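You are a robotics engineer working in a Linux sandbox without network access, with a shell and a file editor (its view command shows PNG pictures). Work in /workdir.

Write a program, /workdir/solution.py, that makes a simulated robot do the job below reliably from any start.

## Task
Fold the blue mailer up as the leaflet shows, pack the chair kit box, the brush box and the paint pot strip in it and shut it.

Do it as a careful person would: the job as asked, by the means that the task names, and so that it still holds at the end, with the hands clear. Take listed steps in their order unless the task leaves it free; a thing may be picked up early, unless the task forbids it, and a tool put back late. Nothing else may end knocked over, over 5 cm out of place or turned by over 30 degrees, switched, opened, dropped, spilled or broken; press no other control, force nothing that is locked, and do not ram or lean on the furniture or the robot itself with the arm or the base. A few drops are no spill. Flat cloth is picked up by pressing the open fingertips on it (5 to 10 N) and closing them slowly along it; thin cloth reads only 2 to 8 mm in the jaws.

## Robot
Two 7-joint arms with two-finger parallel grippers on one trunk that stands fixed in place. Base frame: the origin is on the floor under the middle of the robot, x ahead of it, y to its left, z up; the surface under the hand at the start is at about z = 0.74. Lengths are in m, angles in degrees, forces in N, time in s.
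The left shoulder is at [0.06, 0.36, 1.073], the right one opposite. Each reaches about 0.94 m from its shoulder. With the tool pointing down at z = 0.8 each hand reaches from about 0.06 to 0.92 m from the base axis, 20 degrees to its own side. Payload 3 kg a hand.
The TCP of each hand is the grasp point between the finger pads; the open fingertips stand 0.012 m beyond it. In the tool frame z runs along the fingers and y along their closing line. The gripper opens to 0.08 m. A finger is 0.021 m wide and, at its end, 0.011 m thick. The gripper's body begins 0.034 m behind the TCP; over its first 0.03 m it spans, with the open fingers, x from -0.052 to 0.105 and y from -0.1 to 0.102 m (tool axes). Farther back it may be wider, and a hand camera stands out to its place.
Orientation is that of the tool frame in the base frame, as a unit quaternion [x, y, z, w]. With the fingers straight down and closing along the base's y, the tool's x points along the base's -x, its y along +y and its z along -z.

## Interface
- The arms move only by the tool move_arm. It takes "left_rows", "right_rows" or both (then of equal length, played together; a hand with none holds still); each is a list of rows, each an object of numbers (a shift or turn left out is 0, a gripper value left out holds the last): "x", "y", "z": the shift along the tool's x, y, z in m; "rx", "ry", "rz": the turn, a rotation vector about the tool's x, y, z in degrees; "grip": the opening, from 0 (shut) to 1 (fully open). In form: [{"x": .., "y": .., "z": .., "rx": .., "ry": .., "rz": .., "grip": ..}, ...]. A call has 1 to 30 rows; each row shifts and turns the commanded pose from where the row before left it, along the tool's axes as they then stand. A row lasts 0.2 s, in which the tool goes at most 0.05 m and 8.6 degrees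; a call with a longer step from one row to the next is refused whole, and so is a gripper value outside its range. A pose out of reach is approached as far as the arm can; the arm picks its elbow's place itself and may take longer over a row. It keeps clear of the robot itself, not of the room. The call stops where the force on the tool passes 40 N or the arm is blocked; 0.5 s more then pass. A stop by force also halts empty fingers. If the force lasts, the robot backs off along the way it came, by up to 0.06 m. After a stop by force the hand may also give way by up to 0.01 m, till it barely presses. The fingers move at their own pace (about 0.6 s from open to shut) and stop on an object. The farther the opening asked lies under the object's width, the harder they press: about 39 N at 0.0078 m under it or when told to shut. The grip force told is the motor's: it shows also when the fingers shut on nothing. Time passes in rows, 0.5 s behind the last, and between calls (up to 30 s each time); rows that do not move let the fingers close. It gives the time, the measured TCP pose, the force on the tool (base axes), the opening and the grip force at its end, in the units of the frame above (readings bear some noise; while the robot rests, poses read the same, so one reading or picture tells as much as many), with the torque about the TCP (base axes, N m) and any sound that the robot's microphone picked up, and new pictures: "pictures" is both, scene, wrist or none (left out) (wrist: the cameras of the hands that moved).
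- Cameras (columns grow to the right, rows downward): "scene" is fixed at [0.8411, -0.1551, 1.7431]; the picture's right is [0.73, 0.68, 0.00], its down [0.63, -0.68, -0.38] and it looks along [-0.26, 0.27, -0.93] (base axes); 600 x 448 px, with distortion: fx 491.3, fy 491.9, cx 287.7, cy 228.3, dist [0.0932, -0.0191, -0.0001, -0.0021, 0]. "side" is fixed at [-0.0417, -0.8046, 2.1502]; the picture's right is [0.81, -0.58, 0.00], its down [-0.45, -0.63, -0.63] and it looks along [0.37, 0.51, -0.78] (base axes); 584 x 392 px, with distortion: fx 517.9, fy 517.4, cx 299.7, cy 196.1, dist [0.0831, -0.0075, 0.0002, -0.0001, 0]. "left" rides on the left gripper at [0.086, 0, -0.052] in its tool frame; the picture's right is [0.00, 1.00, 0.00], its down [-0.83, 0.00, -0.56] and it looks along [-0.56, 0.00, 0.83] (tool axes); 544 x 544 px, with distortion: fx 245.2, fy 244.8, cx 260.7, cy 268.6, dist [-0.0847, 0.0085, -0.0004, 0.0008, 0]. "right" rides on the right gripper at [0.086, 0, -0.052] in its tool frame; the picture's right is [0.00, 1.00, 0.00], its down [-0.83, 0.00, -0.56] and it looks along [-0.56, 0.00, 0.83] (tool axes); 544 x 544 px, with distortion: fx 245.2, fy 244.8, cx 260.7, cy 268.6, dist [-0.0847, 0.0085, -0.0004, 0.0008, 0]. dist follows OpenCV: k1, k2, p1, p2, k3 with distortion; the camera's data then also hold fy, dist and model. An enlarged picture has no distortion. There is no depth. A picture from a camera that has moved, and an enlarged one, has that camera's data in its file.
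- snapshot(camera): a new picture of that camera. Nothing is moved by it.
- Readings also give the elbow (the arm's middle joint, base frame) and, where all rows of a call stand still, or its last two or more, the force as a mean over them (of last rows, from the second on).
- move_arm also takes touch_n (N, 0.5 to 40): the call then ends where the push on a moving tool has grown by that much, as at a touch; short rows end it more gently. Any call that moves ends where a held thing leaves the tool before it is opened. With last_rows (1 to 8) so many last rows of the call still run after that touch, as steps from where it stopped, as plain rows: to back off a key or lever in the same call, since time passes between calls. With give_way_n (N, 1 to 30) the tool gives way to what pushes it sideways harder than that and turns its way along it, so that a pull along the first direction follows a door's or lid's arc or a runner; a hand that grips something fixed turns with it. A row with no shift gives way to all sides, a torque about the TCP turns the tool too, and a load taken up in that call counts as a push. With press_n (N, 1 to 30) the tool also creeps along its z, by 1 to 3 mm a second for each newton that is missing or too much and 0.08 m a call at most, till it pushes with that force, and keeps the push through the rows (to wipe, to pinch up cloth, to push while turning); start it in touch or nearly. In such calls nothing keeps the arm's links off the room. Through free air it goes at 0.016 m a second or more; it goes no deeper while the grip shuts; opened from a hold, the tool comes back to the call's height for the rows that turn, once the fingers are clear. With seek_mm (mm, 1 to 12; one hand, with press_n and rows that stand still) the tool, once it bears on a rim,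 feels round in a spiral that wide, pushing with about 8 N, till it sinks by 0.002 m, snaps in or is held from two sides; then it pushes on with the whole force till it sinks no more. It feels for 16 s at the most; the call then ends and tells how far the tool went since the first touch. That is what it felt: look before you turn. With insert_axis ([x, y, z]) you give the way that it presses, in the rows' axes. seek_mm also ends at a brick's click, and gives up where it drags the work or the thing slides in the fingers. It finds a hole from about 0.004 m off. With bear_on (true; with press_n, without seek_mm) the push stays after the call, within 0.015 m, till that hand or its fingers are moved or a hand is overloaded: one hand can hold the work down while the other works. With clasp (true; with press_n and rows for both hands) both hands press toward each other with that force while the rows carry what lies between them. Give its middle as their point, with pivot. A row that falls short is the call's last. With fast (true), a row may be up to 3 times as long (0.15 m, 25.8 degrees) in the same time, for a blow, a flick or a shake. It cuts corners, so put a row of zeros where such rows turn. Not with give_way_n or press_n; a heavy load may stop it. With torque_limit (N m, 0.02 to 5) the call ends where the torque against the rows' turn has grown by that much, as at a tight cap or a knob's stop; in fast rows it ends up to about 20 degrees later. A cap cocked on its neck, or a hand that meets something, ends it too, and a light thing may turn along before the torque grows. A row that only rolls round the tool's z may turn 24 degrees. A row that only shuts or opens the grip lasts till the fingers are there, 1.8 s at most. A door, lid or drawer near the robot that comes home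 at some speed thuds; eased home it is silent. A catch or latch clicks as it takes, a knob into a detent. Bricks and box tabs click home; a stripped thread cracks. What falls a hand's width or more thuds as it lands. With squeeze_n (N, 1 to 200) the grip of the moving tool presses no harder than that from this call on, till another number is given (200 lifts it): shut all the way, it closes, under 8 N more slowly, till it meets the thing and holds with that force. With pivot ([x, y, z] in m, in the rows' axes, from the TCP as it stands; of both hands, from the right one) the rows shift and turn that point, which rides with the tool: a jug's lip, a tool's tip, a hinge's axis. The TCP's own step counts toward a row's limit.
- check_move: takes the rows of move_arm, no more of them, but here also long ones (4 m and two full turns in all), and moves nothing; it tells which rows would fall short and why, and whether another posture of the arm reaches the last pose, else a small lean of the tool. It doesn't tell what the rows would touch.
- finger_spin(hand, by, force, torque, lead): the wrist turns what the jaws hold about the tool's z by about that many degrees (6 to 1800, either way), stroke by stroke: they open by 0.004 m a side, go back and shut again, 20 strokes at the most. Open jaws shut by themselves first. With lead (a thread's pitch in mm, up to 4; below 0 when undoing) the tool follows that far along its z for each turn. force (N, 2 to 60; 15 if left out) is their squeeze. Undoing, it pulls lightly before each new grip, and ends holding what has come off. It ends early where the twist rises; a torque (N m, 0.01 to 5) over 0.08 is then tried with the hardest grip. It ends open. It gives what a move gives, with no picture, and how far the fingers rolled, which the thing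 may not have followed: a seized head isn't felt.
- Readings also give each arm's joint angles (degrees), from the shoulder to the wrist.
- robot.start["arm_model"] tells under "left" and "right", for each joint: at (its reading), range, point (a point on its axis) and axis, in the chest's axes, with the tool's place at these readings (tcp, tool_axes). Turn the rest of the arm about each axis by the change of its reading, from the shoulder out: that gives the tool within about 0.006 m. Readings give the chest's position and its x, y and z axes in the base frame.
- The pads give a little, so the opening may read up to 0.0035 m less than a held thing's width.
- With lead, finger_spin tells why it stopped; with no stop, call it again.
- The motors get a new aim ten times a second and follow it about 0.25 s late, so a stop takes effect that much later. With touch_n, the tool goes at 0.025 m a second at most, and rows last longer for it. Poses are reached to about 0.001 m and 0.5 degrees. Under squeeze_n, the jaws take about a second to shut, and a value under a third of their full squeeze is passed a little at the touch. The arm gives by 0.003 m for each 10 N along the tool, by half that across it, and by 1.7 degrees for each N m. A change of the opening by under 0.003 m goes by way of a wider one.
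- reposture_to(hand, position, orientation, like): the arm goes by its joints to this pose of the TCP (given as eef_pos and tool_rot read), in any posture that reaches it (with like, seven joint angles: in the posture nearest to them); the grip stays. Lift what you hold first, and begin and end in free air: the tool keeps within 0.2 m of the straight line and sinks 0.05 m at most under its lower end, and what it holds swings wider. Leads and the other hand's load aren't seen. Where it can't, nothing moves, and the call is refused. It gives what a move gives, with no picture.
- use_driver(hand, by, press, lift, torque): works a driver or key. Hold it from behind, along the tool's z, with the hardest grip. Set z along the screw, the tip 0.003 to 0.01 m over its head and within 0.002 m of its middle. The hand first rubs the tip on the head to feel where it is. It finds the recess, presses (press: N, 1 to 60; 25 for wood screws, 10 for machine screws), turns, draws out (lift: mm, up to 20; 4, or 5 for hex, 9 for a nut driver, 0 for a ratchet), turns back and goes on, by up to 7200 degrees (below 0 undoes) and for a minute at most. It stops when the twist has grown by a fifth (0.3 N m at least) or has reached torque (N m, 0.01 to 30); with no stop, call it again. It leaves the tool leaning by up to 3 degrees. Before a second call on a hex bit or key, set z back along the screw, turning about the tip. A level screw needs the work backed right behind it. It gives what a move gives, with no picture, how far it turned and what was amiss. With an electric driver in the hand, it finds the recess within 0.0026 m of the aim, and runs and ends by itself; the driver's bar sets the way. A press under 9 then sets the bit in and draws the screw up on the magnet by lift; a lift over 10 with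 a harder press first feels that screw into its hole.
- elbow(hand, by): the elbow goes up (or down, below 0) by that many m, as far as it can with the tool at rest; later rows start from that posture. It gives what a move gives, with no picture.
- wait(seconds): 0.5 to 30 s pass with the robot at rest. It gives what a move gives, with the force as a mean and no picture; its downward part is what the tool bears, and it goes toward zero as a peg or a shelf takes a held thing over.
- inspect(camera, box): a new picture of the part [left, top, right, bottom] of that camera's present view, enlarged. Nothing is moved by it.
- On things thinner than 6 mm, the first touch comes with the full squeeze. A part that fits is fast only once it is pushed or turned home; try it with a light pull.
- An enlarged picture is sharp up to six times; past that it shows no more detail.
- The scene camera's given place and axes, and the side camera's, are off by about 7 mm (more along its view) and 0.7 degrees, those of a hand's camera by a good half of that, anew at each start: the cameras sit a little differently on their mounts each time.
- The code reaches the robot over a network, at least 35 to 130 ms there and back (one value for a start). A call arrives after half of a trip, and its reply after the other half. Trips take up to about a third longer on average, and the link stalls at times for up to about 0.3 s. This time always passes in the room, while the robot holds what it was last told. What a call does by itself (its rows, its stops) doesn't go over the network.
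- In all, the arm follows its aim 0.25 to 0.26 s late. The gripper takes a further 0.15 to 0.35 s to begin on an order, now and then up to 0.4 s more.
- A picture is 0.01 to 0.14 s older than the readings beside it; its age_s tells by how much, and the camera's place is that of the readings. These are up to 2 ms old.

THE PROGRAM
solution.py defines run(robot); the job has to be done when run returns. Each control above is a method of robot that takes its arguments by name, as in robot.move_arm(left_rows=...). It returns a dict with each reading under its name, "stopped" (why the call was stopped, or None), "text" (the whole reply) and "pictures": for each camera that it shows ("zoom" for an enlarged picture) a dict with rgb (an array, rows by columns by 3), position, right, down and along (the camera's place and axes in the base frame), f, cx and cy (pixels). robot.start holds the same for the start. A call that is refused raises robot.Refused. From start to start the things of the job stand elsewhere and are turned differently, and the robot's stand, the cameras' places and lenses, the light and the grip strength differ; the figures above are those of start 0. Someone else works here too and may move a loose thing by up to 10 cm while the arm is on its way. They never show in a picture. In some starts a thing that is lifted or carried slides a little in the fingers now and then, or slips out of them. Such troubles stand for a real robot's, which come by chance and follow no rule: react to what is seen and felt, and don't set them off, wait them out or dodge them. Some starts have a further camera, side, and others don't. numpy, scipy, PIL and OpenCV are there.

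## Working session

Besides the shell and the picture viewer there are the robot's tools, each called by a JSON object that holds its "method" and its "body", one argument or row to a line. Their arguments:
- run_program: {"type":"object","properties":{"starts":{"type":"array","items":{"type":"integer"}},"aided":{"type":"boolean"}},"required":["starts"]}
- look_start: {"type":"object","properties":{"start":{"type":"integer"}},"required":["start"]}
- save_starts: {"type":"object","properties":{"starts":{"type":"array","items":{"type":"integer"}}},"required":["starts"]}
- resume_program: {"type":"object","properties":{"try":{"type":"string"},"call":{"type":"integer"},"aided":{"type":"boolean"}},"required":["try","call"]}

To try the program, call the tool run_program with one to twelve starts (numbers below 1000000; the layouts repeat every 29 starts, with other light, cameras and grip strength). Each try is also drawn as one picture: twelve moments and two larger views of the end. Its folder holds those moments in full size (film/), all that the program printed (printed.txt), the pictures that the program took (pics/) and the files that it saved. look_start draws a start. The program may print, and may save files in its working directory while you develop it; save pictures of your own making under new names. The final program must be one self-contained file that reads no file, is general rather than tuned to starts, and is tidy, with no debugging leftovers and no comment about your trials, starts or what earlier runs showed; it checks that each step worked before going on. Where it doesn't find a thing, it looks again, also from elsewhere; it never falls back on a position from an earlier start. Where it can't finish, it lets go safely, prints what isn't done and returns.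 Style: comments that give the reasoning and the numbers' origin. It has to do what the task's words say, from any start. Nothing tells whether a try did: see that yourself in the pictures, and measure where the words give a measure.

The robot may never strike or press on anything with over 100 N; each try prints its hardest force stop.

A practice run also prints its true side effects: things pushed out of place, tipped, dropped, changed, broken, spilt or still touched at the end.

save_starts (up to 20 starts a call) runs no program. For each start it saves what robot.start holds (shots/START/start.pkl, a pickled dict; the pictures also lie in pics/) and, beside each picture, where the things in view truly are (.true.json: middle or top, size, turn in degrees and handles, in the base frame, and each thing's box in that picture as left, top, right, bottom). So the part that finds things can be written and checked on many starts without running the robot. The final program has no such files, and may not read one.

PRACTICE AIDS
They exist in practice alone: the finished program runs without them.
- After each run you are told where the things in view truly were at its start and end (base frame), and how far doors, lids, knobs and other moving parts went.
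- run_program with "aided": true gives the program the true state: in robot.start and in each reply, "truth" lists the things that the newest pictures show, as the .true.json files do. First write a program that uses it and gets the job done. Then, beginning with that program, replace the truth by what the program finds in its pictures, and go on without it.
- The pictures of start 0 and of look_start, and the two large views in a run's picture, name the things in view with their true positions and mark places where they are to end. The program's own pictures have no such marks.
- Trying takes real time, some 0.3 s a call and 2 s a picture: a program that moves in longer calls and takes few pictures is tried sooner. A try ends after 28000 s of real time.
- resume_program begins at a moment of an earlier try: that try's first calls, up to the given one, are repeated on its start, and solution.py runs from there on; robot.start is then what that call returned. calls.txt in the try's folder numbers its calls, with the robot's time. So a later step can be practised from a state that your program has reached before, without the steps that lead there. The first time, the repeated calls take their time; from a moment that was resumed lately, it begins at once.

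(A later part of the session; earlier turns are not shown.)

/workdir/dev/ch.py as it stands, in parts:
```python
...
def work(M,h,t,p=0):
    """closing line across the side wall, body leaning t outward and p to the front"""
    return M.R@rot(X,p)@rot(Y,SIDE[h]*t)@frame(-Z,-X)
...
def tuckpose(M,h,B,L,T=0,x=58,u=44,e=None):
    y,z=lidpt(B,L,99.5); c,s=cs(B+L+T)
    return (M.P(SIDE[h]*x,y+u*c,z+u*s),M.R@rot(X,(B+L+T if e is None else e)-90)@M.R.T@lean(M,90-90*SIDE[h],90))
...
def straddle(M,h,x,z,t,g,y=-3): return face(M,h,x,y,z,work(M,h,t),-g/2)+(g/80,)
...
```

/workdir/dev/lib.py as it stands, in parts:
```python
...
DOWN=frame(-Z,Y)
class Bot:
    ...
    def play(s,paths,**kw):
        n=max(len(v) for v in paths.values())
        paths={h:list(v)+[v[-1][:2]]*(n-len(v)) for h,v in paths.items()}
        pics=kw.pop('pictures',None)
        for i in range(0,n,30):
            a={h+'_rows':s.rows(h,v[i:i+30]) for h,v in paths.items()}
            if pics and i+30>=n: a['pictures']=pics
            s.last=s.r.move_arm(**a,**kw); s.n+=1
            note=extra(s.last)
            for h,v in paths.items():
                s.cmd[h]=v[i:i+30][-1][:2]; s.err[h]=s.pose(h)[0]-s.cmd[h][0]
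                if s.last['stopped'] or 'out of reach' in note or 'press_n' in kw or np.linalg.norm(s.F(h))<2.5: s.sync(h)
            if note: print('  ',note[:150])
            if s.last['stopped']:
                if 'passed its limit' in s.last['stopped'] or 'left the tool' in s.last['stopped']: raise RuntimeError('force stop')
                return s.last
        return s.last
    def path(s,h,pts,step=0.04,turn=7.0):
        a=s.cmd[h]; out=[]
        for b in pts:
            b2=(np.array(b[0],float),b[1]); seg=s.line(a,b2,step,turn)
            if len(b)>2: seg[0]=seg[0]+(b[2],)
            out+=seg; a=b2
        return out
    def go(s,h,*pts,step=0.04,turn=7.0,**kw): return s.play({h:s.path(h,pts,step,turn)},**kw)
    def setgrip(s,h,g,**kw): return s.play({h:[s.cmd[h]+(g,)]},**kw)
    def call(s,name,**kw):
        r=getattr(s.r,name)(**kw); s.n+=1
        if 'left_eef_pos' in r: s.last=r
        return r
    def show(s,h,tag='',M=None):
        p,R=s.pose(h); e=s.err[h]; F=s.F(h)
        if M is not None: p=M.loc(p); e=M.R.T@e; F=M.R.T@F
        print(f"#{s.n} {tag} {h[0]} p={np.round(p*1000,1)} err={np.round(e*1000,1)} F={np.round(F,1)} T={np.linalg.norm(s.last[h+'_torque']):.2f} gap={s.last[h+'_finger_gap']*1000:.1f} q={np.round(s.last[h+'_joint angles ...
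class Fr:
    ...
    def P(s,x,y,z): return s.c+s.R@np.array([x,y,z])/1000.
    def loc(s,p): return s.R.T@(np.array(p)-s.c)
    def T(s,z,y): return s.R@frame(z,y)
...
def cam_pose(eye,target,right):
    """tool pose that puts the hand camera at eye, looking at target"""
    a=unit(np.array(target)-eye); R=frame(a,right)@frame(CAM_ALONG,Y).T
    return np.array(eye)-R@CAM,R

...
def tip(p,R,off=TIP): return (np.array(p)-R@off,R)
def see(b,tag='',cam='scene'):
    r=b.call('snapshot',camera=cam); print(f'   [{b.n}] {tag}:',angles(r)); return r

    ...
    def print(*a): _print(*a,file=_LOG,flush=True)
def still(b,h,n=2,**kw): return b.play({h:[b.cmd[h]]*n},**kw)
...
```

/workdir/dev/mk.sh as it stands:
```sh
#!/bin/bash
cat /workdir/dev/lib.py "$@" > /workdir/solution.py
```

```bash
cd /workdir; dev/lg; tail -8 runs/040_start25/calls.txt | cut -c1-400; ls runs/040_start25 runs/040_start25/pics | tail -30; cat dev/sim.py
```

```text
/workdir/runs/040_start25
   [3] released: BW=58 FW=82 LFE=89 LIW=30 LOW=46 LWT=25 RFE=-6 | [0.54, 0.068, 0.741] yaw -90.0 tilt 0
   [6] at tuck: BW=58 LBE=76 LFE=89 LIW=30 LOW=46 LWT=25 L=-40 | [0.54, 0.068, 0.741] yaw -90.0 tilt 0
#7 tuck r p=[ 57.3 215.4 116. ] err=[-1.3 -0.7  0.1] F=[-0.3  0.5  1.6] T=0.19 gap=2.6 q=[0, 69, 24, 68, 80, 68, 93]
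   [8] tuck pinched: BW=60 LBE=76 LFE=89 LIW=30 LOW=45 LWT=25 L=-33 TF=22 | [0.537, 0.067, 0.748] yaw -90.0 tilt 8
#9 up r p=[ 58.5  78.  205. ] err=[ 0.5 -1.3 -0.9] F=[-0.2  0.4  5.2] T=0.14 gap=2.6 q=[-10, 40, 32, 110, 92, 65, 30]
   [10] back up: BW=90 LBE=85 LFE=89 LIW=30 LOW=40 LWT=25 L=-21 TF=24 | [0.531, 0.067, 0.742] yaw -90.0 tilt 0
   [14] down 1: BW=91 FW=82 LBE=86 LFE=89 LIW=60 LOW=48 LWT=52 L=-23 TF=25 | [0.53, 0.066, 0.741] yaw -90.0 tilt 0
   [18] down 4: BW=91 FW=82 LBE=89 LFE=89 LIW=38 LOW=87 LWT=33 L=-24 TF=25 | [0.53, 0.066, 0.742] yaw -90.0 tilt 0
   [21] down 6: BW=91 FW=82 LBE=89 LFE=89 LIW=54 LOW=87 LWT=48 L=-24 TF=25 | [0.53, 0.066, 0.741] yaw -90.0 tilt 0
   [23] down 7: BW=91 FW=82 LBE=89 LFE=89 LIW=64 LOW=88 LWT=60 L=-24 TF=25 | [0.53, 0.066, 0.741] yaw -90.0 tilt 0
   [26] down 9: BW=91 FW=82 LBE=89 LFE=89 LIW=91 LOW=88 LWT=63 L=-24 TF=25 | [0.531, 0.066, 0.741] yaw -90.0 tilt 0
#27  l p=[-74.2 -13.3  37.3] err=[ 0.1 -0.1 -3.1] F=[3.4 0.3 4.6] T=0.16 gap=33.9 q=[42, 28, -15, 132, 18, 22, 12]
   [28] 6: BW=91 FW=82 LBE=89 LFE=89 LIW=88 LOW=88 LWT=67 L=-24 TF=25 | [0.531, 0.066, 0.741] yaw -90.0 tilt 0
#29  l p=[-73.2 -12.4  35.1] err=[ 1.5  0.9 -0.8] F=[ 0.3 -3.2 19.1] T=0.24 gap=33.8 q=[42, 29, -14, 132, 18, 21, 12]
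   [30] 15: BW=91 FW=82 LBE=89 LFE=89 LIW=68 LOW=89 LWT=87 L=-24 TF=25 | [0.531, 0.066, 0.741] yaw -90.0 tilt 0
   stopped in row 4 (left hand): the held thing left the tool; the commanded pose is now the measured one
135 210.0 s move_arm
136 211.3 s move_arm
137 211.4 s snapshot
138 214.0 s move_arm
139 214.1 s snapshot
140 216.7 s move_arm
141 216.8 s snapshot
142 218.6 s move_arm
log.txt
pics
printed.txt
solution.py

runs/040_start25/pics:
141_side.json
141_side.png
144_side.json
144_side.png
148_side.json
148_side.png
150_side.json
150_side.png
152_side.json
152_side.png
157_side.json
157_side.png
161_side.json
161_side.png
165_side.json
165_side.png
167_side.json
167_side.png
170_side.json
170_side.png
172_side.json
172_side.png
174_side.json
174_side.png
"""Offline replica: card with crease law, two floating compliant hands, arm IK for reach."""
import mujoco, numpy as np, cv2, pickle, copy
from scipy.spatial import ConvexHull
from scipy.spatial.transform import Rotation as Rot
def rect(x0,x1,y0,y1): return [(x0,y0),(x1,y0),(x1,y1),(x0,y1)]
def mir(P,sx=1,sy=1): return [(x*sx,y*sy) for x,y in P]
EAR=[(85,54.3),(127,54.3),(132,59),(132,101),(107,114.5),(85,116)]
WING=[(77.2,121.7),(86.7,122.5),(96.4,125.8),(105.6,131.1),(115.8,140),(125.6,150.3),(135,163),(135,191),(77.2,212.2)]
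TUCK=[(72.5,218.1),(72.5,259),(69.6,270),(61.5,278),(50.5,281)]
PAN={'front wall':('base',(0,-51.5),(0,-1),170,rect(-85,85,-117,-51.5)),
     'back wall':('base',(0,51.5),(0,1),170,rect(-85,85,51.5,118.6)),
     'lid':('back wall',(0,118.6),(0,1),155,rect(-77.5,77.5,118.6,218.1)),
     'tuck':('lid',(0,218.1),(0,1),145,TUCK+mir(TUCK,-1)[::-1])}
for n,s in(('left',-1),('right',1)):
    PAN[n+' front ear']=('front wall',(85*s,-85),(s,0),62,mir(EAR,s,-1))
    PAN[n+' back ear']=('back wall',(85*s,85),(s,0),62,mir(EAR,s))
    PAN[n+' outer wall']=('base',(88.2*s,0),(s,0),103,mir(rect(88.2,155.3,-52.7,52.7),s))
    PAN[n+' wall top']=(n+' outer wall',(155.3*s,0),(s,0),97,mir(rect(155.3,162.2,-48.7,48.7),s))
    PAN[n+' inner wall']=(n+' wall top',(162.2*s,0),(s,0),97,mir([(162.2,-48.5),(226.5,-45.6),(226.5,45.6),(162.2,48.5)],s))
    PAN[n+' lid wing']=('lid',(77.2*s,167),(s,0),90,mir(WING,s))
ITEMS={'chair kit box':(112,52,16),'brush box':(125,32,16),'paint pot strip':(108,22,16)}
def V(a): return ' '.join(f'{v:.6g}' for v in np.ravel(a))
def boxv(x0,x1,y0,y1,z0,z1): return np.array([(x,y,z) for x in(x0,x1) for y in(y0,y1) for z in(z0,z1)],float)
def cylv(r,z0,z1,n=14): return np.array([(r*np.cos(a),r*np.sin(a),z) for a in np.arange(n)*2*np.pi/n for z in(z0,z1)])
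class Arm:
    def __init__(s,m):
        s.at=np.radians(m['at']); s.rng=np.radians(m['range']); s.pt=np.array(m['point'])+[0,0,1.073]; s.ax=np.array(m['axis']); s.ax/=np.linalg.norm(s.ax,axis=1)[:,None]
        s.tcp=np.array(m['tcp'])+[0,0,1.073]; s.R=Rot.from_matrix(np.array(m['tool_axes']).T).as_matrix(); s.q=s.at.copy()
    def fk(s,q):
        R=np.eye(3); t=np.zeros(3); P=[];A=[]
        for i in range(7):
            P.append(R@s.pt[i]+t); A.append(R@s.ax[i])
            Q=cv2.Rodrigues(s.ax[i]*(q[i]-s.at[i]))[0]; t=t+R@(s.pt[i]-Q@s.pt[i]); R=R@Q
        return R@s.tcp+t,R@s.R,np.array(P),np.array(A)
    def ik(s,p,R,q=None,n=12):
        q=(s.q if q is None else q).copy(); mid=s.rng.mean(1); half=(s.rng[:,1]-s.rng[:,0])/2
        for k in range(n):
            p1,R1,P,A=s.fk(q); e=np.r_[p-p1,0.3*cv2.Rodrigues(R@R1.T)[0].ravel()]
            J=np.vstack([np.cross(A,p1-P).T,0.3*A.T]); Ji=J.T@np.linalg.inv(J@J.T+1e-4*np.eye(6))
            u=(q-mid)/half; g=-0.3*u**7-0.02*np.array([q[0],0,q[2],0,q[4],0,0])
            dq=Ji@e+(k<n-3)*(np.eye(7)-np.linalg.pinv(J)@J)@g
            q=np.clip(q+dq*min(1,0.3/np.abs(dq).max()),s.rng[:,0],s.rng[:,1])
        p1,R1,_,_=s.fk(q); return q,np.linalg.norm(p1-p)+0.2*np.linalg.norm(cv2.Rodrigues(R@R1.T)[0])
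    def balls(s,q):
        p,R,P,A=s.fk(q); out=[]; A[4]*=np.sign(A[4]@(P[4]-P[3]))
        def cap(a,b,r): out.extend([(*(a+(b-a)*t),r) for t in np.linspace(0,1,4)])
        cap(P[3]-0.06*A[3],P[3]+0.06*A[3],0.06); cap(P[4]-0.31*A[4],P[4]-0.21*A[4],0.06)
        cap(P[4]-0.2*A[4]-0.05*A[5],P[4]-0.075*A[5],0.04); cap(P[5]-0.07*A[5],P[5]+0.01*A[5],0.052)
        w=p-0.207*R[:,2]; cap(w-0.045*R[:,2],w+0.08*R[:,2],0.045); cap(P[5],w,0.05)
        cap(p+R@[0,-0.075,-0.062],p+R@[0,0.075,-0.062],0.036); cap(p+R@[0.05,0,-0.075],p+R@[0.09,0,-0.06],0.025)
        return np.array(out)
class Sim:
    class Refused(Exception): pass
    def __init__(s,edge=0.452,c=(0.458,0.1),yaw=-90,start=25,mu=0.4,kc=0.145,weak=0.85,board=(0.6,-0.33,0),items=False,exc=1):
        s.meshes={}; s.shape={}; s.edge=edge; s.kc=kc; s.weak=weak; s.My={}; s.e=np.full(len(PAN),20.)
        def geom(name,v,extra=''):
            v=np.array(v,float)/1000; lo,hi=v.min(0),v.max(0); s.shape[name]=v
            if len(v)==8 and (np.isclose(v,lo)|np.isclose(v,hi)).all(): s.shape[name]=v-(lo+hi)/2; return f'<geom name="{name}" type="box" pos="{V((lo+hi)/2)}" size="{V((hi-lo)/2)}" {extra}/>'
            s.meshes[name]=v; return f'<geom name="{name}" type="mesh" mesh="{name}" {extra}/>'
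        def panel(n,org):
            if n=='base': h=(0,0); poly=rect(-88.2,88.2,-51.5,51.5); x=f'<body name="base" pos="{c[0]} {c[1]} 0.7415" euler="0 0 {yaw}"><freejoint/>'
            else:
                _,h,d,L,poly=PAN[n]; k=kc*L/170/0.35*(s.weak if 'wall top' in n else s.weak*1.05 if 'inner' in n else 1); s.My[n]=k*0.35
                x=f'<body name="{n}" pos="{V((np.r_[h,0]-np.r_[org,0])/1000)}"><joint name="{n}" axis="{d[1]} {-d[0]} 0" stiffness="{k}" damping="{k*0.01}" frictionloss="{k*0.35*0.1}" solimpfriction="0.999 0.9999 0.001" solreffriction="0.005 1" armature="2e-5" range="-120 178"/>'
            x+=geom(n,[(a-h[0],b-h[1],z) for a,b in poly for z in(-1.5,1.5)],'density="270"')
            return x+''.join(panel(k,h) for k,v in PAN.items() if v[0]==n)+'</body>'
        body=panel('base',None)+geom('table',boxv(edge*1e3,edge*1e3+700,-600,700,705,740)); eq=''; act=''
        Rb=Rot.from_euler('z',board[2],degrees=True)
        body+=geom('board',Rb.apply(boxv(-75,75,-125,125,740,752))+[board[0]*1e3,board[1]*1e3,0])
        for (n,d),o in zip(ITEMS.items(),(-85,0,75)):
            body+=f'<body name="{n}" pos="{V(Rb.apply([0,o/1e3,0.76])+[board[0],board[1],0])}" euler="0 0 {board[2]}">'+'<freejoint/>'*items+geom(n,boxv(-d[0]/2,d[0]/2,-d[1]/2,d[1]/2,-8,8),'mass="0.04"')+'</body>'
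        st=pickle.load(open(f'/workdir/shots/{start}/start.pkl','rb')); s.arm={h:Arm(st['arm_model'][h]) for h in('left','right')}; s.cmd={}
        for h in('left','right'):
            p=np.array(st[h+'_eef_pos']); H=h[0].upper(); s.cmd[h]=(p,np.diag([-1.,1,-1]))
            body+=f'<body name="m{h}" mocap="true" pos="{V(p)}" quat="0 0 1 0"/><body name="w{h}" pos="{V(p)}" quat="0 0 1 0" gravcomp="1"><freejoint/><inertial pos="0 0 0" mass="20" diaginertia=".3 .3 .3"/><body name="{h}" gravcomp="1"><inertial pos="0 0 0" mass=".3" diaginertia=".002 .002 .002"/>'
            for i,a in enumerate(np.eye(3)): body+=f'<joint name="{h}s{i}" type="slide" axis="{V(a)}" stiffness="{(6667,6667,3333)[i]}" damping="100"/>'
            for i,a in enumerate(np.eye(3)): body+=f'<joint name="{h}r{i}" axis="{V(a)}" stiffness="33.7" damping=".6"/>'
            body+=geom(H+'body',boxv(-31,31,-100,100,-100,-34))+geom(H+'cyl',cylv(51,-160,-43))+geom(H+'cam',boxv(81,102,-12,12,-72,-49))
            for g in(1,-1):
                f=H+('+' if g>0 else '-')
                body+=f'<body name="{f}" gravcomp="1"><inertial pos="0 0 0" mass=".1" diaginertia="1e-4 1e-4 1e-4"/><joint name="{f}" type="slide" axis="0 {g} 0" range="0 .04" damping="30" armature="1" solreflimit=".005 1" solimplimit=".99 .999 .001"/>'
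                body+=geom(f+'tip',boxv(-10.5,10.5,0,11*g,-7,12),'condim="4"')+geom(f+'shank',np.r_[boxv(-10.5,10.5,1*g,13*g,-7,-7),boxv(-10.5,10.5,6*g,26*g,-34,-34)])+'</body>'
            body+='</body></body>'
            eq+=f'<weld body1="w{h}" body2="m{h}" solref=".01 1" solimp=".999 .9999 .001"/><joint joint1="{H}+" joint2="{H}-" solref=".005 1" solimp=".999 .9999 .001"/>'
            act+=f'<position name="{h}" joint="{H}+" kp="20000" forcerange="-78 78"/>'
        for n,g in(('left',-1),('right',1)): eq+=f'<connect name="{n}" site1="tab{n}" site2="slot{n}" active="false" solref=".01 1"/>'
        for n,g in(('left',-1),('right',1)):
            body=body.replace(f'<geom name="{n} inner wall"',f'<site name="tab{n}" pos="{g*0.0668} 0 0"/><geom name="{n} inner wall"').replace('<geom name="base"',f'<site name="slot{n}" pos="{g*0.0813} 0 0.0003"/><geom name="base"')
        ex=''.join(f'<exclude body1="{a}" body2="{n} {e} ear"/>' for n in('left','right') for e in('front','back') for a in('base',n+' outer wall')[:exc])+''.join(f'<exclude body1="{H}+" body2="{H}-"/>' for H in'LR')
        xml=f'''<mujoco><option timestep=".0025" integrator="implicitfast" cone="elliptic" impratio="20" tolerance="1e-6" jacobian="sparse"/><default><geom friction="{mu} .002 0" solref=".005 1" solimp=".98 .999 .0005"/></default>
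        <asset>{''.join(f'<mesh name="{n}" vertex="{V(v)}"/>' for n,v in s.meshes.items())}</asset><worldbody>{body}</worldbody><contact>{ex}</contact><equality>{eq}</equality><actuator>{act}</actuator></mujoco>'''
        s.m=mujoco.MjModel.from_xml_string(xml); s.d=mujoco.MjData(s.m); m,d=s.m,s.d
        s.adr=np.array([m.joint(n).qposadr[0] for n in PAN]); s.jid=np.array([m.joint(n).id for n in PAN]); s.M=np.array([s.My[n] for n in PAN]); s.gn=[m.geom(i).name for i in range(m.ngeom)]
        for H in'LR':
            for g in'+-': d.joint(H+g).qpos=0.04
        d.ctrl[:]=0.04; s.grip={h:1. for h in s.cmd}; s.bear={}; s.sq={h:26 for h in s.cmd}; s.frames=[]; s.touch={}; s.notes={}; s.sound=[]; s.rec=None; s.pk=0
        s.faces={}
        for i,n in enumerate(s.gn):
            v=m.mesh_vert[m.mesh_vertadr[m.geom_dataid[i]]:][:m.mesh_vertnum[m.geom_dataid[i]]].astype(float) if n in s.meshes else s.shape[n]; hl=ConvexHull(v); F={}
            for t,e in zip(hl.simplices,hl.equations): F.setdefault(tuple(np.round(e[:3],2)+0.),set()).update(t)
            s.faces[n]=[]
            for e,t in F.items():
                P=v[list(t)]; u=P[0]-P.mean(0); w=np.cross(e,u); s.faces[n].append((np.array(e),P[np.argsort(np.arctan2((P-P.mean(0))@w,(P-P.mean(0))@u))]))
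        s.run(0.2); s.start=s.read()
    def save(s,f): pickle.dump(dict(d=copy.copy(s.d),sp=s.m.qpos_spring.copy(),o={k:getattr(s,k) for k in('cmd','grip','bear','sq','arm','e')}),open(f,'wb'))
    def load(s,f):
        k=pickle.load(open(f,'rb')); s.d=k['d']; s.m.qpos_spring[:]=k['sp']; s.__dict__.update(k['o']); mujoco.mj_forward(s.m,s.d); s.start=s.read()
    def pose(s,n): b=s.d.body(n); return b.xpos.copy(),b.xmat.reshape(3,3).copy()
    def force(s,h):
        a=s.m.joint(h+'s0').qposadr[0]; q=s.d.qpos[a:a+6]; R=s.pose(h)[1]; return R@(q[:3]*(6667,6667,3333)),R@q[3:]*33.7
    def tick(s,tgt):
        m,d=s.m,s.d
        for i,h in enumerate(('left','right')):
            p,R=tgt[h]; d.mocap_pos[i]=p; mujoco.mju_mat2Quat(d.mocap_quat[i],np.ascontiguousarray(R).ravel())
            now=d.joint(h[0].upper()+'+').qpos[0]; want=max(s.grip[h]*0.04 if s.grip[h]>0.01 else -1,now-s.sq[h]/1e4)
            d.ctrl[i]+=np.clip(want-d.ctrl[i],-0.00067,0.00067)
        th=np.degrees(d.qpos[s.adr]); r=np.degrees(m.qpos_spring[s.adr])
        s.e=np.maximum(s.e,np.where(th>0,0.5,0.6)*abs(th)+4); m.qpos_spring[s.adr]=np.radians(np.clip(r,th-s.e,th+s.e)); m.jnt_stiffness[s.jid]=s.M/np.radians(s.e)
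        mujoco.mj_step(m,d,nstep=4)
        for n in('left','right'):
            e=m.equality(n).id
            if not d.eq_active[e] and np.linalg.norm(d.site('tab'+n).xpos-d.site('slot'+n).xpos)<0.002: d.eq_active[e]=1; s.sound.append('click')
    def watch(s):
        f=np.zeros(6); o={}
        for i in range(s.d.ncon):
            c=s.d.contact[i]; a,b=sorted((s.gn[c.geom1],s.gn[c.geom2]))
            if b in('table','board') and a[0] not in'LR' or a in('table','board'): continue
            mujoco.mj_contactForce(s.m,s.d,i,f); o[a,b]=o.get((a,b),0)+f[0]
        for k,v in o.items():
            if v>0.3: s.touch[k]=max(s.touch.get(k,0),v)
    def run(s,T,to=None,press=None):
        a=dict(s.cmd); to=to or {}; n=int(round(T/0.01)); off={h:np.zeros(3) for h in a}
        w={h:cv2.Rodrigues(a[h][1].T@to[h][1])[0].ravel() for h in to}; pr={**s.bear,**(press or {})}
        for k in range(1,n+1):
            for h,(N,ax) in pr.items():
                u=s.cmd[h][1]@ax; f=-s.force(h)[0]@u; off[h]=off[h]+u*0.01*(max(0.016,0.002*N) if f<0.3 else np.clip(0.0015*(N-f),-0.03,0.03))
            for h in a: s.cmd[h]=(a[h][0]+off[h]+(to[h][0]-a[h][0])*k/n,a[h][1]@cv2.Rodrigues(w[h]*k/n)[0]) if h in to else (a[h][0]+off[h],a[h][1])
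            s.tick(s.cmd)
            if k%5==0: s.watch()
            for h in to:
                F=s.force(h)[0]; s.pk=max(s.pk,np.linalg.norm(F))
                if np.linalg.norm(F)>40: return 'the force passed its limit '+h
                if s.tn and np.linalg.norm(F-s.F0[h])>s.tn: return 'touch'
    def reach(s):
        for h,A in s.arm.items():
            A.q,e=A.ik(*s.cmd[h],n=6); mg=np.degrees(np.minimum(A.q-A.rng[:,0],A.rng[:,1]-A.q))
            if e>0.003: s.notes['REACH '+h]=max(s.notes.get('REACH '+h,0),round(e*1000))
            if mg.min()<6: s.notes[f'lim {h} j{mg.argmin()+1}']=round(np.degrees(A.q[mg.argmin()]))
        a,b=[A.balls(A.q) for A in s.arm.values()]
        g=(np.linalg.norm(a[:,None,:3]-b[None,:,:3],axis=2)-a[:,None,3]-b[None,:,3]).min()
        if g<0.07: s.notes['armgap']=min(s.notes.get('armgap',99),round(g*1000))
        for h,k in(('left',a),('right',b)):
            z=(k[:,2]-k[:,3]-0.74)[(k[:,0]+k[:,3]>s.edge)|(k[:,0]-k[:,3]<0.2)]
            if len(z) and z.min()<0.04: s.notes['low '+h]=min(s.notes.get('low '+h,99),round(z.min()*1000))
    def move_arm(s,left_rows=None,right_rows=None,touch_n=None,press_n=None,bear_on=False,insert_axis=(0,0,1),squeeze_n=None,pictures=None,fast=False):
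        rows={h:r for h,r in(('left',left_rows),('right',right_rows)) if r}; stop=None; s.tn=touch_n; s.F0={h:s.force(h)[0] for h in rows}; s.sound=[]
        for h in rows:
            s.bear.pop(h,None)
            if squeeze_n: s.sq[h]=min(26,squeeze_n)
        pr={h:(press_n,np.array(insert_axis,float)) for h in rows} if press_n else None
        for i in range(len(list(rows.values())[0])):
            to={}; T=0.2
            for h,rs in rows.items():
                r=rs[i]; p,R=s.cmd[h]; dv=np.array([r.get(k,0) for k in'xyz']); w=np.array([r.get('r'+k,0) for k in'xyz'])
                assert np.linalg.norm(dv)<0.0501*(1+2*fast) and np.linalg.norm(w)<8.61*(1+2*fast),'row too long'
                to[h]=(p+R@dv,R@cv2.Rodrigues(np.radians(w))[0])
                if touch_n: T=max(T,np.linalg.norm(dv)/0.025)
                if 'grip' in r:
                    if not dv.any() or np.abs(np.r_[dv,w]).max()<1e-9: T=max(T,abs(r['grip']-s.grip[h])*0.7)
                    s.grip[h]=r['grip']
            stop=s.run(T,to,pr); s.reach()
            if s.rec and i%s.rec==s.rec-1: s.shot()
            if stop: break
        s.tn=None; s.run(0.3,None,pr)
        if bear_on: s.bear.update(pr)
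        return s.read(stop)
    tn=None
    def snapshot(s,camera=None): return s.read()
    def wait(s,seconds): s.run(min(seconds,1)); return s.read()
    def read(s,stop=None):
        r=dict(stopped=stop,text='\n'.join('sound: '+k for k in s.sound),time=s.d.time)
        for h in s.cmd:
            p,R=s.pose(h); F,T=s.force(h)
            r.update({h+'_eef_pos':p,h+'_tool_rot':Rot.from_matrix(R).as_quat(),h+'_contact_force':F,h+'_torque':T,h+'_finger_gap':2*s.d.joint(h[0].upper()+'+').qpos[0],h+'_joint angles':np.degrees(s.arm[h].q)})
        def thing(n,k):
            p,R=s.pose(k); return dict(name=n,centre=np.round(p,4).tolist(),yaw=round(np.degrees(np.arctan2(R[1,0],R[0,0])),1),tilt=round(np.degrees(np.arccos(min(1,R[2,2])))))
        r['truth']=[thing('blue mailer','base')]+[thing(n,n) for n in ITEMS]+[dict(name='blue mailer '+n,now=np.degrees(s.d.qpos[a])) for n,a in zip(PAN,s.adr)]
        return r
    def report(s):
        o={}
        for (a,b),v in s.touch.items():
            k=a.replace('+tip','t').replace('-tip','t').replace('+shank','s').replace('-shank','s')+'/'+(''.join(w[0] for w in b.split()).upper() if ' ' in b else b)
            if ' ' in a: k=''.join(w[0] for w in a.split()).upper()+k[len(a):]
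            o[k]=max(o.get(k,0),v)
        t=' '.join(f'{k}:{v:.0f}' for k,v in sorted(o.items()))+f' peak {s.pk:.0f} '+(str(s.notes) if s.notes else ''); s.touch={}; s.notes={}; s.pk=0; return t
    views=((-150,30),); size=(400,300); scale=900; at=None
    def shot(s,tag=''):
        for az,el in s.views: s.frames.append(s.draw(az,el,tag))
    def draw(s,az,el,tag=''):
        W,H=s.size; az,el=np.radians([az,el]); n=np.array([np.cos(az)*np.cos(el),np.sin(az)*np.cos(el),np.sin(el)]); r=np.array([-np.sin(az),np.cos(az),0]); C=np.array([r,np.cross(r,n),n])
        c=s.pose('base')[0]+[0,0,0.05] if s.at is None else np.array(s.at); im=np.full((H,W,3),245,np.uint8); zb=np.full((H,W),-1e9); yy,xx=np.mgrid[:H,:W]; wire=[]
        for i,g in enumerate(s.gn):
            R=s.d.geom_xmat[i].reshape(3,3); col=np.array((200,200,200) if g in('table','board') else (230,90,60) if g[0]=='L' else (60,170,60) if g[0]=='R' else (220,180,90) if g in ITEMS else (90,140,230))
            for e,P in s.faces[g]:
                N=C@R@e
                if N[2]<1e-3: continue
                Q=(P@R.T+s.d.geom_xpos[i]-c)@C.T*s.scale+[W/2,H/2,0]; pts=np.round(Q[:,:2]*16).astype(np.int32)
                if g[1:] in('body','cyl','cam'):
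                    if g[1:]!='cyl' or len(P)>4 or i%1==0 and abs(N[2])<0.3: wire.append((pts,col))
                    continue
                k=np.zeros((H,W),np.uint8); cv2.fillConvexPoly(k,pts,1,8,4); cv2.polylines(k,[pts],True,2,1,8,4)
                z=np.minimum(Q[0,2]-((xx-Q[0,0])*N[0]+(yy-Q[0,1])*N[1])/N[2],Q[:,2].max()); ok=(k>0)&(z>zb)
                zb[ok]=z[ok]; im[ok]=col*(0.6+0.4*abs(N@[0.3,-0.7,0.65])); im[ok&(k==2)]=col*0.35
        for pts,col in wire: cv2.polylines(im,[pts],True,col.tolist(),1,cv2.LINE_AA,4)
        cv2.putText(im,tag,(3,13),0,0.45,(0,0,0),1); cv2.rectangle(im,(0,0),(W-1,H-1),(0,0,0)); return im
    def sheet(s,cols=4,f='/workdir/tmp/s.png'):
        F=s.frames+[s.frames[0]*0]*(-len(s.frames)%cols); cv2.imwrite(f,np.vstack([np.hstack(F[i:i+cols]) for i in range(0,len(F),cols)])[...,::-1]); s.frames=[]
```

```bash
cd /workdir; sed -i "s/ or 'left the tool' in s.last\['stopped'\]: raise/: raise/" dev/lib.py
cat > dev/e20.py <<'E'
def run(robot):
    b=Bot(robot); E=0.452
    def st(tag): see(b,tag,'side')
    M=Fr([0.531,0.066,0.74],-90); h='left'; o='right'
    for g in (28,22,17,13,9):
        p,R=b.cmd[h]; x=-(89.7-g/2+1); q=M.loc(p); q[0]=x/1000; p=M.P(*q*1000)
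        b.play({h:[(p,R,g/80)]*4},press_n=15); b.show(h,'',M); st(g)
    b.play({h:[b.cmd[h]]*6},press_n=25); b.show(h,'',M); st('25N')
    b.call('inspect',camera='left',box=[130,200,400,470])
    b.setgrip(h,0); b.show(h,'',M); st('squeezed')
    b.setgrip(h,0.35); b.go(h,straddle(M,h,99,110,0,28)); st('rolled')
    b.call('snapshot',camera='left')
    b.go(o,tuckpose(M,o,70,-30,20),step=0.02); st('back')
    b.setgrip(o,0.8); st('let go'); see(b,'scene')
E
dev/mk.sh dev/ch.py dev/e20.py
```

```text
(no output)
```

{"method": "resume_program", "body": {
  "try": "040_start25",
  "call": 141,
  "aided": true
}}

```text
start 25: the program ran to its end; ended at 234 s after 24 calls; force stops 0; side effects: none; picture: runs/041_start25/film.png
truly, at the start (base frame, m): blue mailer middle [0.596, 0.073, 0.741], turned -99.0 degrees; chair kit box middle [0.525, -0.408, 0.76], turned -6.0 degrees; blue mailer inside top [0.6, 0.073, 0.743], turned -99.0 degrees; brush box middle [0.534, -0.324, 0.76], turned -6.0 degrees; paint pot strip middle [0.542, -0.249, 0.76], turned -6.0 degrees; blue mailer left back ear middle [0.694, 0.167, 0.741], turned to 0.0 degrees (shut 90.0, open 0.0); blue mailer left outer wall middle [0.614, 0.194, 0.741], turned to -0.0 degrees (shut 90.0, open 0.0); blue mailer back wall middle [0.68, 0.061, 0.741], turned to -0.0 degrees (shut 90.0, open 0.0); blue mailer left wall top middle [0.619, 0.231, 0.741], turned to -0.0 degrees (shut 90.0, open 0.0); blue mailer left front ear middle [0.529, 0.192, 0.741], turned to -0.0 degrees (shut 90.0, open 0.0); blue mailer left inner wall middle [0.625, 0.266, 0.741], turned to -0.0 degrees (shut 90.0, open 0.0); blue mailer left lid wing middle [0.777, 0.149, 0.741], turned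 to 0.0 degrees (shut 90.0, open 0.0); blue mailer front wall middle [0.512, 0.086, 0.741], turned to 0.0 degrees (shut 90.0, open 0.0); blue mailer lid middle [0.762, 0.048, 0.741], turned to -0.0 degrees (shut 90.0, open 0.0); blue mailer right back ear middle [0.662, -0.045, 0.741], turned to 0.0 degrees (shut 90.0, open 0.0); blue mailer right outer wall middle [0.578, -0.047, 0.741], turned to -0.0 degrees (shut 90.0, open 0.0)
truly, at the end (base frame, m): blue mailer middle [0.534, 0.064, 0.741], turned -90.0 degrees; chair kit box middle [0.525, -0.408, 0.76], turned -6.0 degrees; blue mailer inside top [0.538, 0.064, 0.743], turned -90.0 degrees; brush box middle [0.534, -0.324, 0.76], turned -6.0 degrees; paint pot strip middle [0.542, -0.249, 0.76], turned -6.0 degrees; blue mailer left wall top middle [0.534, 0.15, 0.809], turned to 77.0 degrees (shut 90.0, open 0.0); blue mailer tuck flap middle [0.683, 0.065, 0.903], turned to 11.0 degrees (shut 90.0, open 0.0); blue mailer left inner wall middle [0.534, 0.146, 0.777], turned to 102.2 degrees (shut 90.0, open 0.0); blue mailer left outer wall middle [0.534, 0.153, 0.775], turned to 89.6 degrees (shut 90.0, open 0.0); blue mailer left front ear middle [0.501, 0.15, 0.776], turned to 89.4 degrees (shut 90.0, open 0.0); blue mailer left back ear middle [0.568, 0.15, 0.777], turned to 89.4 degrees (shut 90.0, open 0.0); blue mailer right lid wing middle [0.631, -0.037, 0.843], turned to 0.1 degrees (shut 90.0, open 0.0); blue mailer left lid wing middle [0.631, 0.166, 0.842], turned to -1.3 degrees (shut 90.0, open 0.0); blue mailer lid middle [0.631, 0.065, 0.843], turned to -36.9 degrees (shut 90.0, open 0.0); blue mailer front wall middle [0.478, 0.064, 0.774], turned to 82.2 degrees (shut 90.0, open 0.0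); blue mailer back wall middle [0.59, 0.065, 0.775], turned to 81.6 degrees (shut 90.0, open 0.0)
truly, parts that move: blue mailer left back ear turns from 90 (shut) to 0 (open) degrees: 0 at the start, 0 to 89.5 on the way, 89.4 at the end; blue mailer left outer wall turns from 90 (shut) to 0 (open) degrees: -0 at the start, -0 to 89.9 on the way, 89.6 at the end; blue mailer back wall turns from 90 (shut) to 0 (open) degrees: -0 at the start, -0 to 89.6 on the way, 81.6 at the end; blue mailer left wall top turns from 90 (shut) to 0 (open) degrees: -0 at the start, -0 to 87.1 on the way, 77 at the end; blue mailer left front ear turns from 90 (shut) to 0 (open) degrees: -0 at the start, -0 to 89.5 on the way, 89.4 at the end; blue mailer left inner wall turns from 90 (shut) to 0 (open) degrees: -0 at the start, -0 to 109.3 on the way, 102.2 at the end; blue mailer left lid wing turns from 90 (shut) to 0 (open) degrees: 0 at the start, -1.4 to 0 on the way, -1.3 at the end; blue mailer front wall turns from 90 (shut) to 0 (open) degrees: 0 at the start, 0 to 90.6 on the way, 82.2 at the end
```

```bash
cd /workdir; dev/lg
```

```text
/workdir/runs/041_start25
#1  l p=[-76.2  -2.7  35.3] err=[ 0.5 -0.2  5.3] F=[ 3.5 -1.2 15.9] T=0.21 gap=29.1 q=[42, 29, -15, 132, 18, 21, 12]
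   [2] 28: BW=90 FW=82 LBE=89 LFE=89 LIW=71 LOW=89 LWT=87 L=-23 TF=25 | [0.529, 0.066, 0.741] yaw -90.0 tilt 0
   stopped in row 4 (left hand): the held thing left the tool; the commanded pose is now the measured one
#3  l p=[-80.7  -2.   36.8] err=[-1.   0.5  6.3] F=[-1.2 -2.3  4.1] T=0.14 gap=22.2 q=[40, 28, -13, 132, 19, 21, 10]
   [4] 22: BW=90 FW=82 LBE=89 LFE=90 LIW=94 LOW=90 LWT=76 L=-23 TF=25 | [0.529, 0.065, 0.741] yaw -90.0 tilt 0
#5  l p=[-81.   -1.4  35.2] err=[ 1.2  0.3 -0.4] F=[-1.8 -1.6 13.4] T=0.34 gap=17.6 q=[40, 29, -13, 132, 19, 21, 10]
   [6] 17: BW=90 FW=82 LBE=89 LFE=89 LIW=94 LOW=89 LWT=77 L=-22 TF=24 | [0.53, 0.065, 0.741] yaw -90.0 tilt 0
#7  l p=[-81.5  -0.9  35.1] err=[2.7 0.3 3.9] F=[ 6.1 -1.5 11.6] T=0.34 gap=16.7 q=[40, 28, -13, 132, 19, 21, 10]
   [8] 13: BW=90 FW=82 LBE=89 LFE=89 LIW=94 LOW=89 LWT=76 L=-22 TF=24 | [0.53, 0.066, 0.741] yaw -90.0 tilt 0
#9  l p=[-85.8  -0.1  35.8] err=[0.4 0.6 4.2] F=[ 5.4  0.2 15.7] T=0.40 gap=11.4 q=[39, 28, -13, 132, 19, 21, 9]
   [10] 9: BW=90 FW=82 LBE=90 LFE=89 LIW=106 LOW=90 LWT=70 L=-22 TF=24 | [0.53, 0.068, 0.741] yaw -90.0 tilt 0
#11  l p=[-85.9   0.   35.8] err=[0.7 0.1 4.7] F=[ 3.3 -1.9 25.7] T=0.43 gap=11.3 q=[39, 28, -13, 132, 19, 21, 10]
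   [12] 25N: BW=90 FW=82 LBE=90 LFE=89 LIW=107 LOW=90 LWT=70 L=-22 TF=24 | [0.53, 0.068, 0.741] yaw -90.0 tilt 0
#14  l p=[-86.7  -0.1  35.3] err=[-0.4 -0.4  7.2] F=[ 3.2 -2.1 26.9] T=0.82 gap=9.6 q=[40, 28, -14, 132, 19, 21, 10]
   [15] squeezed: BW=90 FW=82 LBE=90 LFE=90 LIW=109 LOW=90 LWT=70 L=-22 TF=24 | [0.53, 0.068, 0.741] yaw -90.0 tilt 0
   [18] rolled: BW=90 FW=82 LBE=90 LFE=89 LIW=102 LOW=90 LWT=77 L=-23 TF=25 | [0.53, 0.067, 0.742] yaw -90.0 tilt 0
   [21] back: BW=82 FW=82 LBE=89 LFE=89 LIW=102 LOW=90 LWT=77 L=-36 TF=21 | [0.535, 0.064, 0.748] yaw -90.0 tilt 7
   [23] let go: BW=82 FW=82 LBE=89 LFE=89 LIW=102 LOW=90 LWT=77 L=-37 TF=11 | [0.534, 0.064, 0.741] yaw -90.0 tilt 0
   [24] scene: BW=82 FW=82 LBE=89 LFE=89 LIW=102 LOW=90 LWT=77 L=-37 TF=11 | [0.534, 0.064, 0.741] yaw -90.0 tilt 0
```

```bash
cd /workdir; cat runs/041_start25/log.txt | grep -i -E "sound|click"; ls runs/041_start25/pics | tail -30; ls runs/041_start25/film; cat runs/041_start25/printed.txt | head
```

```text
175_side.json
175_side.png
178_side.json
178_side.png
180_side.json
180_side.png
182_side.json
182_side.png
184_side.json
184_side.png
186_side.json
186_side.png
188_side.json
188_side.png
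189_zoom.json
189_zoom.png
191_side.json
191_side.png
195_side.json
195_side.png
196_left.json
196_left.png
198_side.json
198_side.png
200_side.json
200_side.png
201_scene.json
201_scene.png
00_175s.png
01_184s.png
02_184s.png
03_195s.png
04_207s.png
05_207s.png
06_218s.png
07_218s.png
08_230s.png
09_234s.png
10_234s.png
11_234s.png
```

View /workdir/runs/041_start25/film.png

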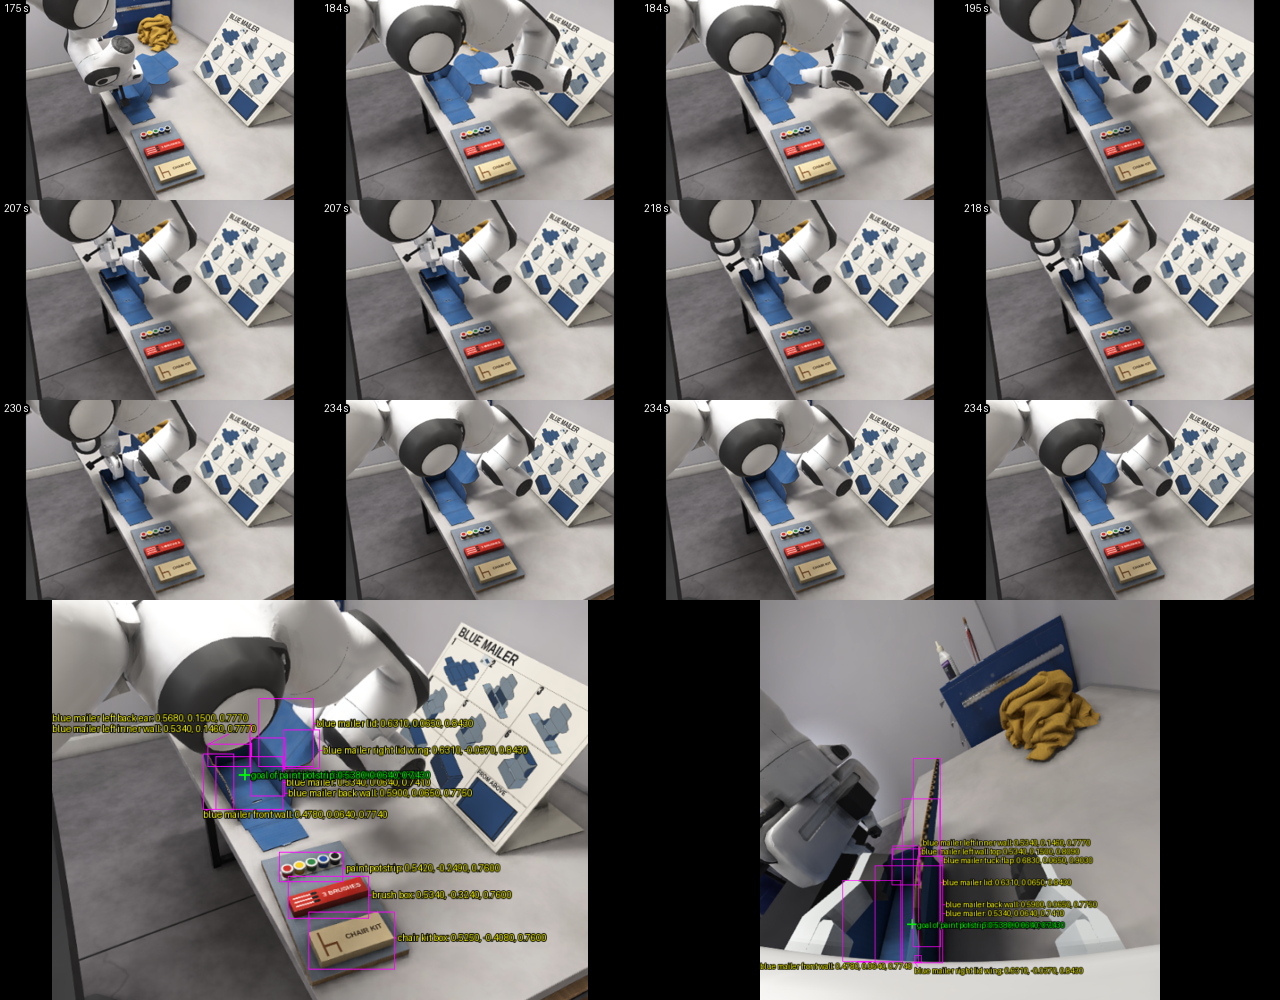

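```bash
cd /workdir; tail -3 runs/041_start25/calls.txt
cat > dev/e21.py <<'E'
def run(robot):
    b=Bot(robot); E=0.452
    def st(tag): see(b,tag,'side')
    M=Fr([0.534,0.064,0.74],-90); h='left'; o='right'
    p,R=b.cmd[o]; b.go(o,(p-0.09*R[:,2],R),(M.P(230,-30,200),DOWN))
    b.go(h,(M.P(-260,-30,250),DOWN))
    b.go(o,cam_pose(M.P(10,-12,135),M.P(-80,0,5),M.R@Y))
    b.call('snapshot',camera='right'); b.call('inspect',camera='right',box=[215,223,306,314]); st('look')
    b.go(o,(M.P(230,-30,200),DOWN))
    R=work(M,h,0)
    b.go(h,tip(M.P(-85,0,120),R)+(0,),tip(M.P(-85,0,78),R))
    for N in (4,8,15,25,30):
        still(b,h,8,press_n=N); b.show(h,'',M); st(N)
    b.go(h,tip(M.P(-85,0,120),R),(M.P(-260,-30,250),DOWN)); st('off')
    b.go(o,cam_pose(M.P(10,-12,135),M.P(-80,0,5),M.R@Y))
    b.call('snapshot',camera='right'); b.call('inspect',camera='right',box=[215,223,306,314]); st('look')
E
dev/mk.sh dev/ch.py dev/e21.py
```

```text
163 234.2 s move_arm
164 234.2 s snapshot
165 234.3 s snapshot
```

{"method": "resume_program", "body": {
  "try": "041_start25",
  "call": 165,
  "aided": true
}}

```text
start 25: the program crashed; ended at 246 s after 3 calls; force stops 1, the hardest at 44 N; side effects: mailer right front ear is still touched; mailer right dust is still touched; mailer right back ear is still touched; picture: runs/042_start25/film.png
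truly, at the start (base frame, m): blue mailer middle [0.596, 0.073, 0.741], turned -99.0 degrees; chair kit box middle [0.525, -0.408, 0.76], turned -6.0 degrees; blue mailer inside top [0.6, 0.073, 0.743], turned -99.0 degrees; brush box middle [0.534, -0.324, 0.76], turned -6.0 degrees; paint pot strip middle [0.542, -0.249, 0.76], turned -6.0 degrees; blue mailer left back ear middle [0.694, 0.167, 0.741], turned to 0.0 degrees (shut 90.0, open 0.0); blue mailer left outer wall middle [0.614, 0.194, 0.741], turned to -0.0 degrees (shut 90.0, open 0.0); blue mailer back wall middle [0.68, 0.061, 0.741], turned to -0.0 degrees (shut 90.0, open 0.0); blue mailer left wall top middle [0.619, 0.231, 0.741], turned to -0.0 degrees (shut 90.0, open 0.0); blue mailer left front ear middle [0.529, 0.192, 0.741], turned to -0.0 degrees (shut 90.0, open 0.0); blue mailer left inner wall middle [0.625, 0.266, 0.741], turned to -0.0 degrees (shut 90.0, open 0.0); blue mailer left lid wing middle [0.777, 0.149, 0.741], turned to 0.0 degrees (shut 90.0, open 0.0); blue mailer front wall middle [0.512, 0.086, 0.741], turned to 0.0 degrees (shut 90.0, open 0.0); blue mailer lid middle [0.762, 0.048, 0.741], turned to -0.0 degrees (shut 90.0, open 0.0); blue mailer right back ear middle [0.662, -0.045, 0.741], turned to 0.0 degrees (shut 90.0, open 0.0); blue mailer right outer wall middle [0.578, -0.047, 0.741], turned to -0.0 degrees (shut 90.0, open 0.0)
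truly, at the end (base frame, m): blue mailer middle [0.56, 0.1, 0.743], turned -108.0 degrees; chair kit box middle [0.525, -0.408, 0.76], turned -6.0 degrees; blue mailer inside top [0.564, 0.099, 0.745], turned -108.0 degrees; brush box middle [0.534, -0.324, 0.76], turned -6.0 degrees; paint pot strip middle [0.542, -0.249, 0.76], turned -6.0 degrees; blue mailer right front ear middle [0.472, 0.016, 0.776], turned to -6.2 degrees (shut 90.0, open 0.0); blue mailer right back ear middle [0.581, -0.02, 0.773], turned to -1.5 degrees (shut 90.0, open 0.0); blue mailer front wall middle [0.507, 0.117, 0.778], turned to 81.9 degrees (shut 90.0, open 0.0); blue mailer right outer wall middle [0.522, -0.016, 0.744], turned to 0.9 degrees (shut 90.0, open 0.0); blue mailer back wall middle [0.614, 0.082, 0.775], turned to 81.5 degrees (shut 90.0, open 0.0); blue mailer right wall top middle [0.51, -0.051, 0.744], turned to -0.0 degrees (shut 90.0, open 0.0); blue mailer right lid wing middle [0.636, -0.031, 0.815], turned to -16.7 degrees (shut 90.0, open 0.0); blue mailer lid middle [0.665, 0.065, 0.822], turned to -62.5 degrees (shut 90.0, open 0.0); blue mailer right inner wall middle [0.499, -0.085, 0.745], turned to -0.0 degrees (shut 90.0, open 0.0); blue mailer left inner wall middle [0.586, 0.177, 0.779], turned to 98.6 degrees (shut 90.0, open 0.0); blue mailer left wall top middle [0.588, 0.18, 0.811], turned to 80.7 degrees (shut 90.0, open 0.0)
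truly, parts that move: blue mailer left back ear turns from 90 (shut) to 0 (open) degrees: 0 at the start, 0 to 0 on the way, 0 at the end; blue mailer left outer wall turns from 90 (shut) to 0 (open) degrees: -0 at the start, -0 to 89.9 on the way, 89.6 at the end; blue mailer back wall turns from 90 (shut) to 0 (open) degrees: -0 at the start, -0 to 89.7 on the way, 81.5 at the end; blue mailer left wall top turns from 90 (shut) to 0 (open) degrees: -0 at the start, -0 to 87.1 on the way, 80.7 at the end; blue mailer left front ear turns from 90 (shut) to 0 (open) degrees: -0 at the start, -0 to 89.5 on the way, 89.4 at the end; blue mailer left inner wall turns from 90 (shut) to 0 (open) degrees: -0 at the start, -0 to 109.3 on the way, 98.6 at the end; blue mailer left lid wing turns from 90 (shut) to 0 (open) degrees: 0 at the start, -1.3 to 0 on the way, -1.3 at the end; blue mailer front wall turns from 90 (shut) to 0 (open) degrees: 0 at the start, 0 to 82.4 on the way, 81.9 at the end
Traceback (most recent call last):
  File "solution.py", line 275, in run
    b.go(o,cam_pose(M.P(10,-12,135),M.P(-80,0,5),M.R@Y))
    ~~~~^^^^^^^^^^^^^^^^^^^^^^^^^^^^^^^^^^^^^^^^^^^^^^^^
  File "solution.py", line 59, in go
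    def go(s,h,*pts,step=0.04,turn=7.0,**kw): return s.play({h:s.path(h,pts,step,turn)},**kw)
                                                     ~~~~~~^^^^^^^^^^^^^^^^^^^^^^^^^^^^^^^^^^
  File "solution.py", line 49, in play
    if 'passed its limit' in s.last['stopped']: raise RuntimeError('force stop')
                                                ^^^^^^^^^^^^^^^^^^^^^^^^^^^^^^^^
RuntimeError: force stop
```

```bash
cd /workdir; dev/lg; ls runs/042_start25/pics
```

```text
/workdir/runs/042_start25
   stopped in row 16 (right hand): the force on the tool passed its limit at 44 N (the readings are from after the stop); the commanded pose is now the m
202_scene.json
202_scene.png
```

```bash
cd /workdir; cat > dev/e21.py <<'E'
def run(robot):
    b=Bot(robot); E=0.452
    def st(tag): see(b,tag,'side')
    M=Fr([0.534,0.064,0.74],-90); h='left'; o='right'
    def look():
        q=cam_pose(M.P(35,-12,165),M.P(-80,0,5),M.R@-Y); print(M.loc(q[0]),M.R.T@q[1])
        b.go(o,(q[0]+0.05*Z,q[1]),q)
        b.call('inspect',camera='right',box=[215,223,306,314]); st('look')
        b.go(o,(q[0]+0.05*Z,q[1]),(M.P(230,-30,200),DOWN))
    p,R=b.cmd[o]; b.go(o,(p-0.09*R[:,2],R),(M.P(230,-30,200),DOWN))
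    b.go(h,(M.P(-260,-30,250),DOWN))
    look()
    R=work(M,h,0)
    b.go(h,tip(M.P(-85,0,120),R)+(0,),tip(M.P(-85,0,78),R))
    for N in (4,8,15,25,30):
        still(b,h,8,press_n=N); b.show(h,'',M); st(N)
    b.go(h,tip(M.P(-85,0,120),R),(M.P(-260,-30,250),DOWN)); st('off')
    look()
E
python3 - <<'E'
import sys; sys.path.insert(0,'/workdir/dev')
from lib import *
M=Fr([0.534,0.064,0.74],-90)
for s in(1,-1):
    q=cam_pose(M.P(35,-12,165),M.P(-80,0,5),M.R@Y*s); print(s,M.loc(q[0]),'\n',M.R.T@q[1])
E
```

```text
1 [ 0.0157 -0.0064  0.0665] 
 [[-0.3431  0.0355 -0.9386]
 [-0.0342  0.9982  0.0502]
 [ 0.9387  0.0494 -0.3412]]
-1 [-0.0522 -0.0064  0.1153] 
 [[ 0.9991 -0.0355 -0.0243]
 [-0.0342 -0.9982  0.0502]
 [-0.026  -0.0494 -0.9984]]
```

```bash
cd /workdir; dev/mk.sh dev/ch.py dev/e21.py
```

```text
(no output)
```

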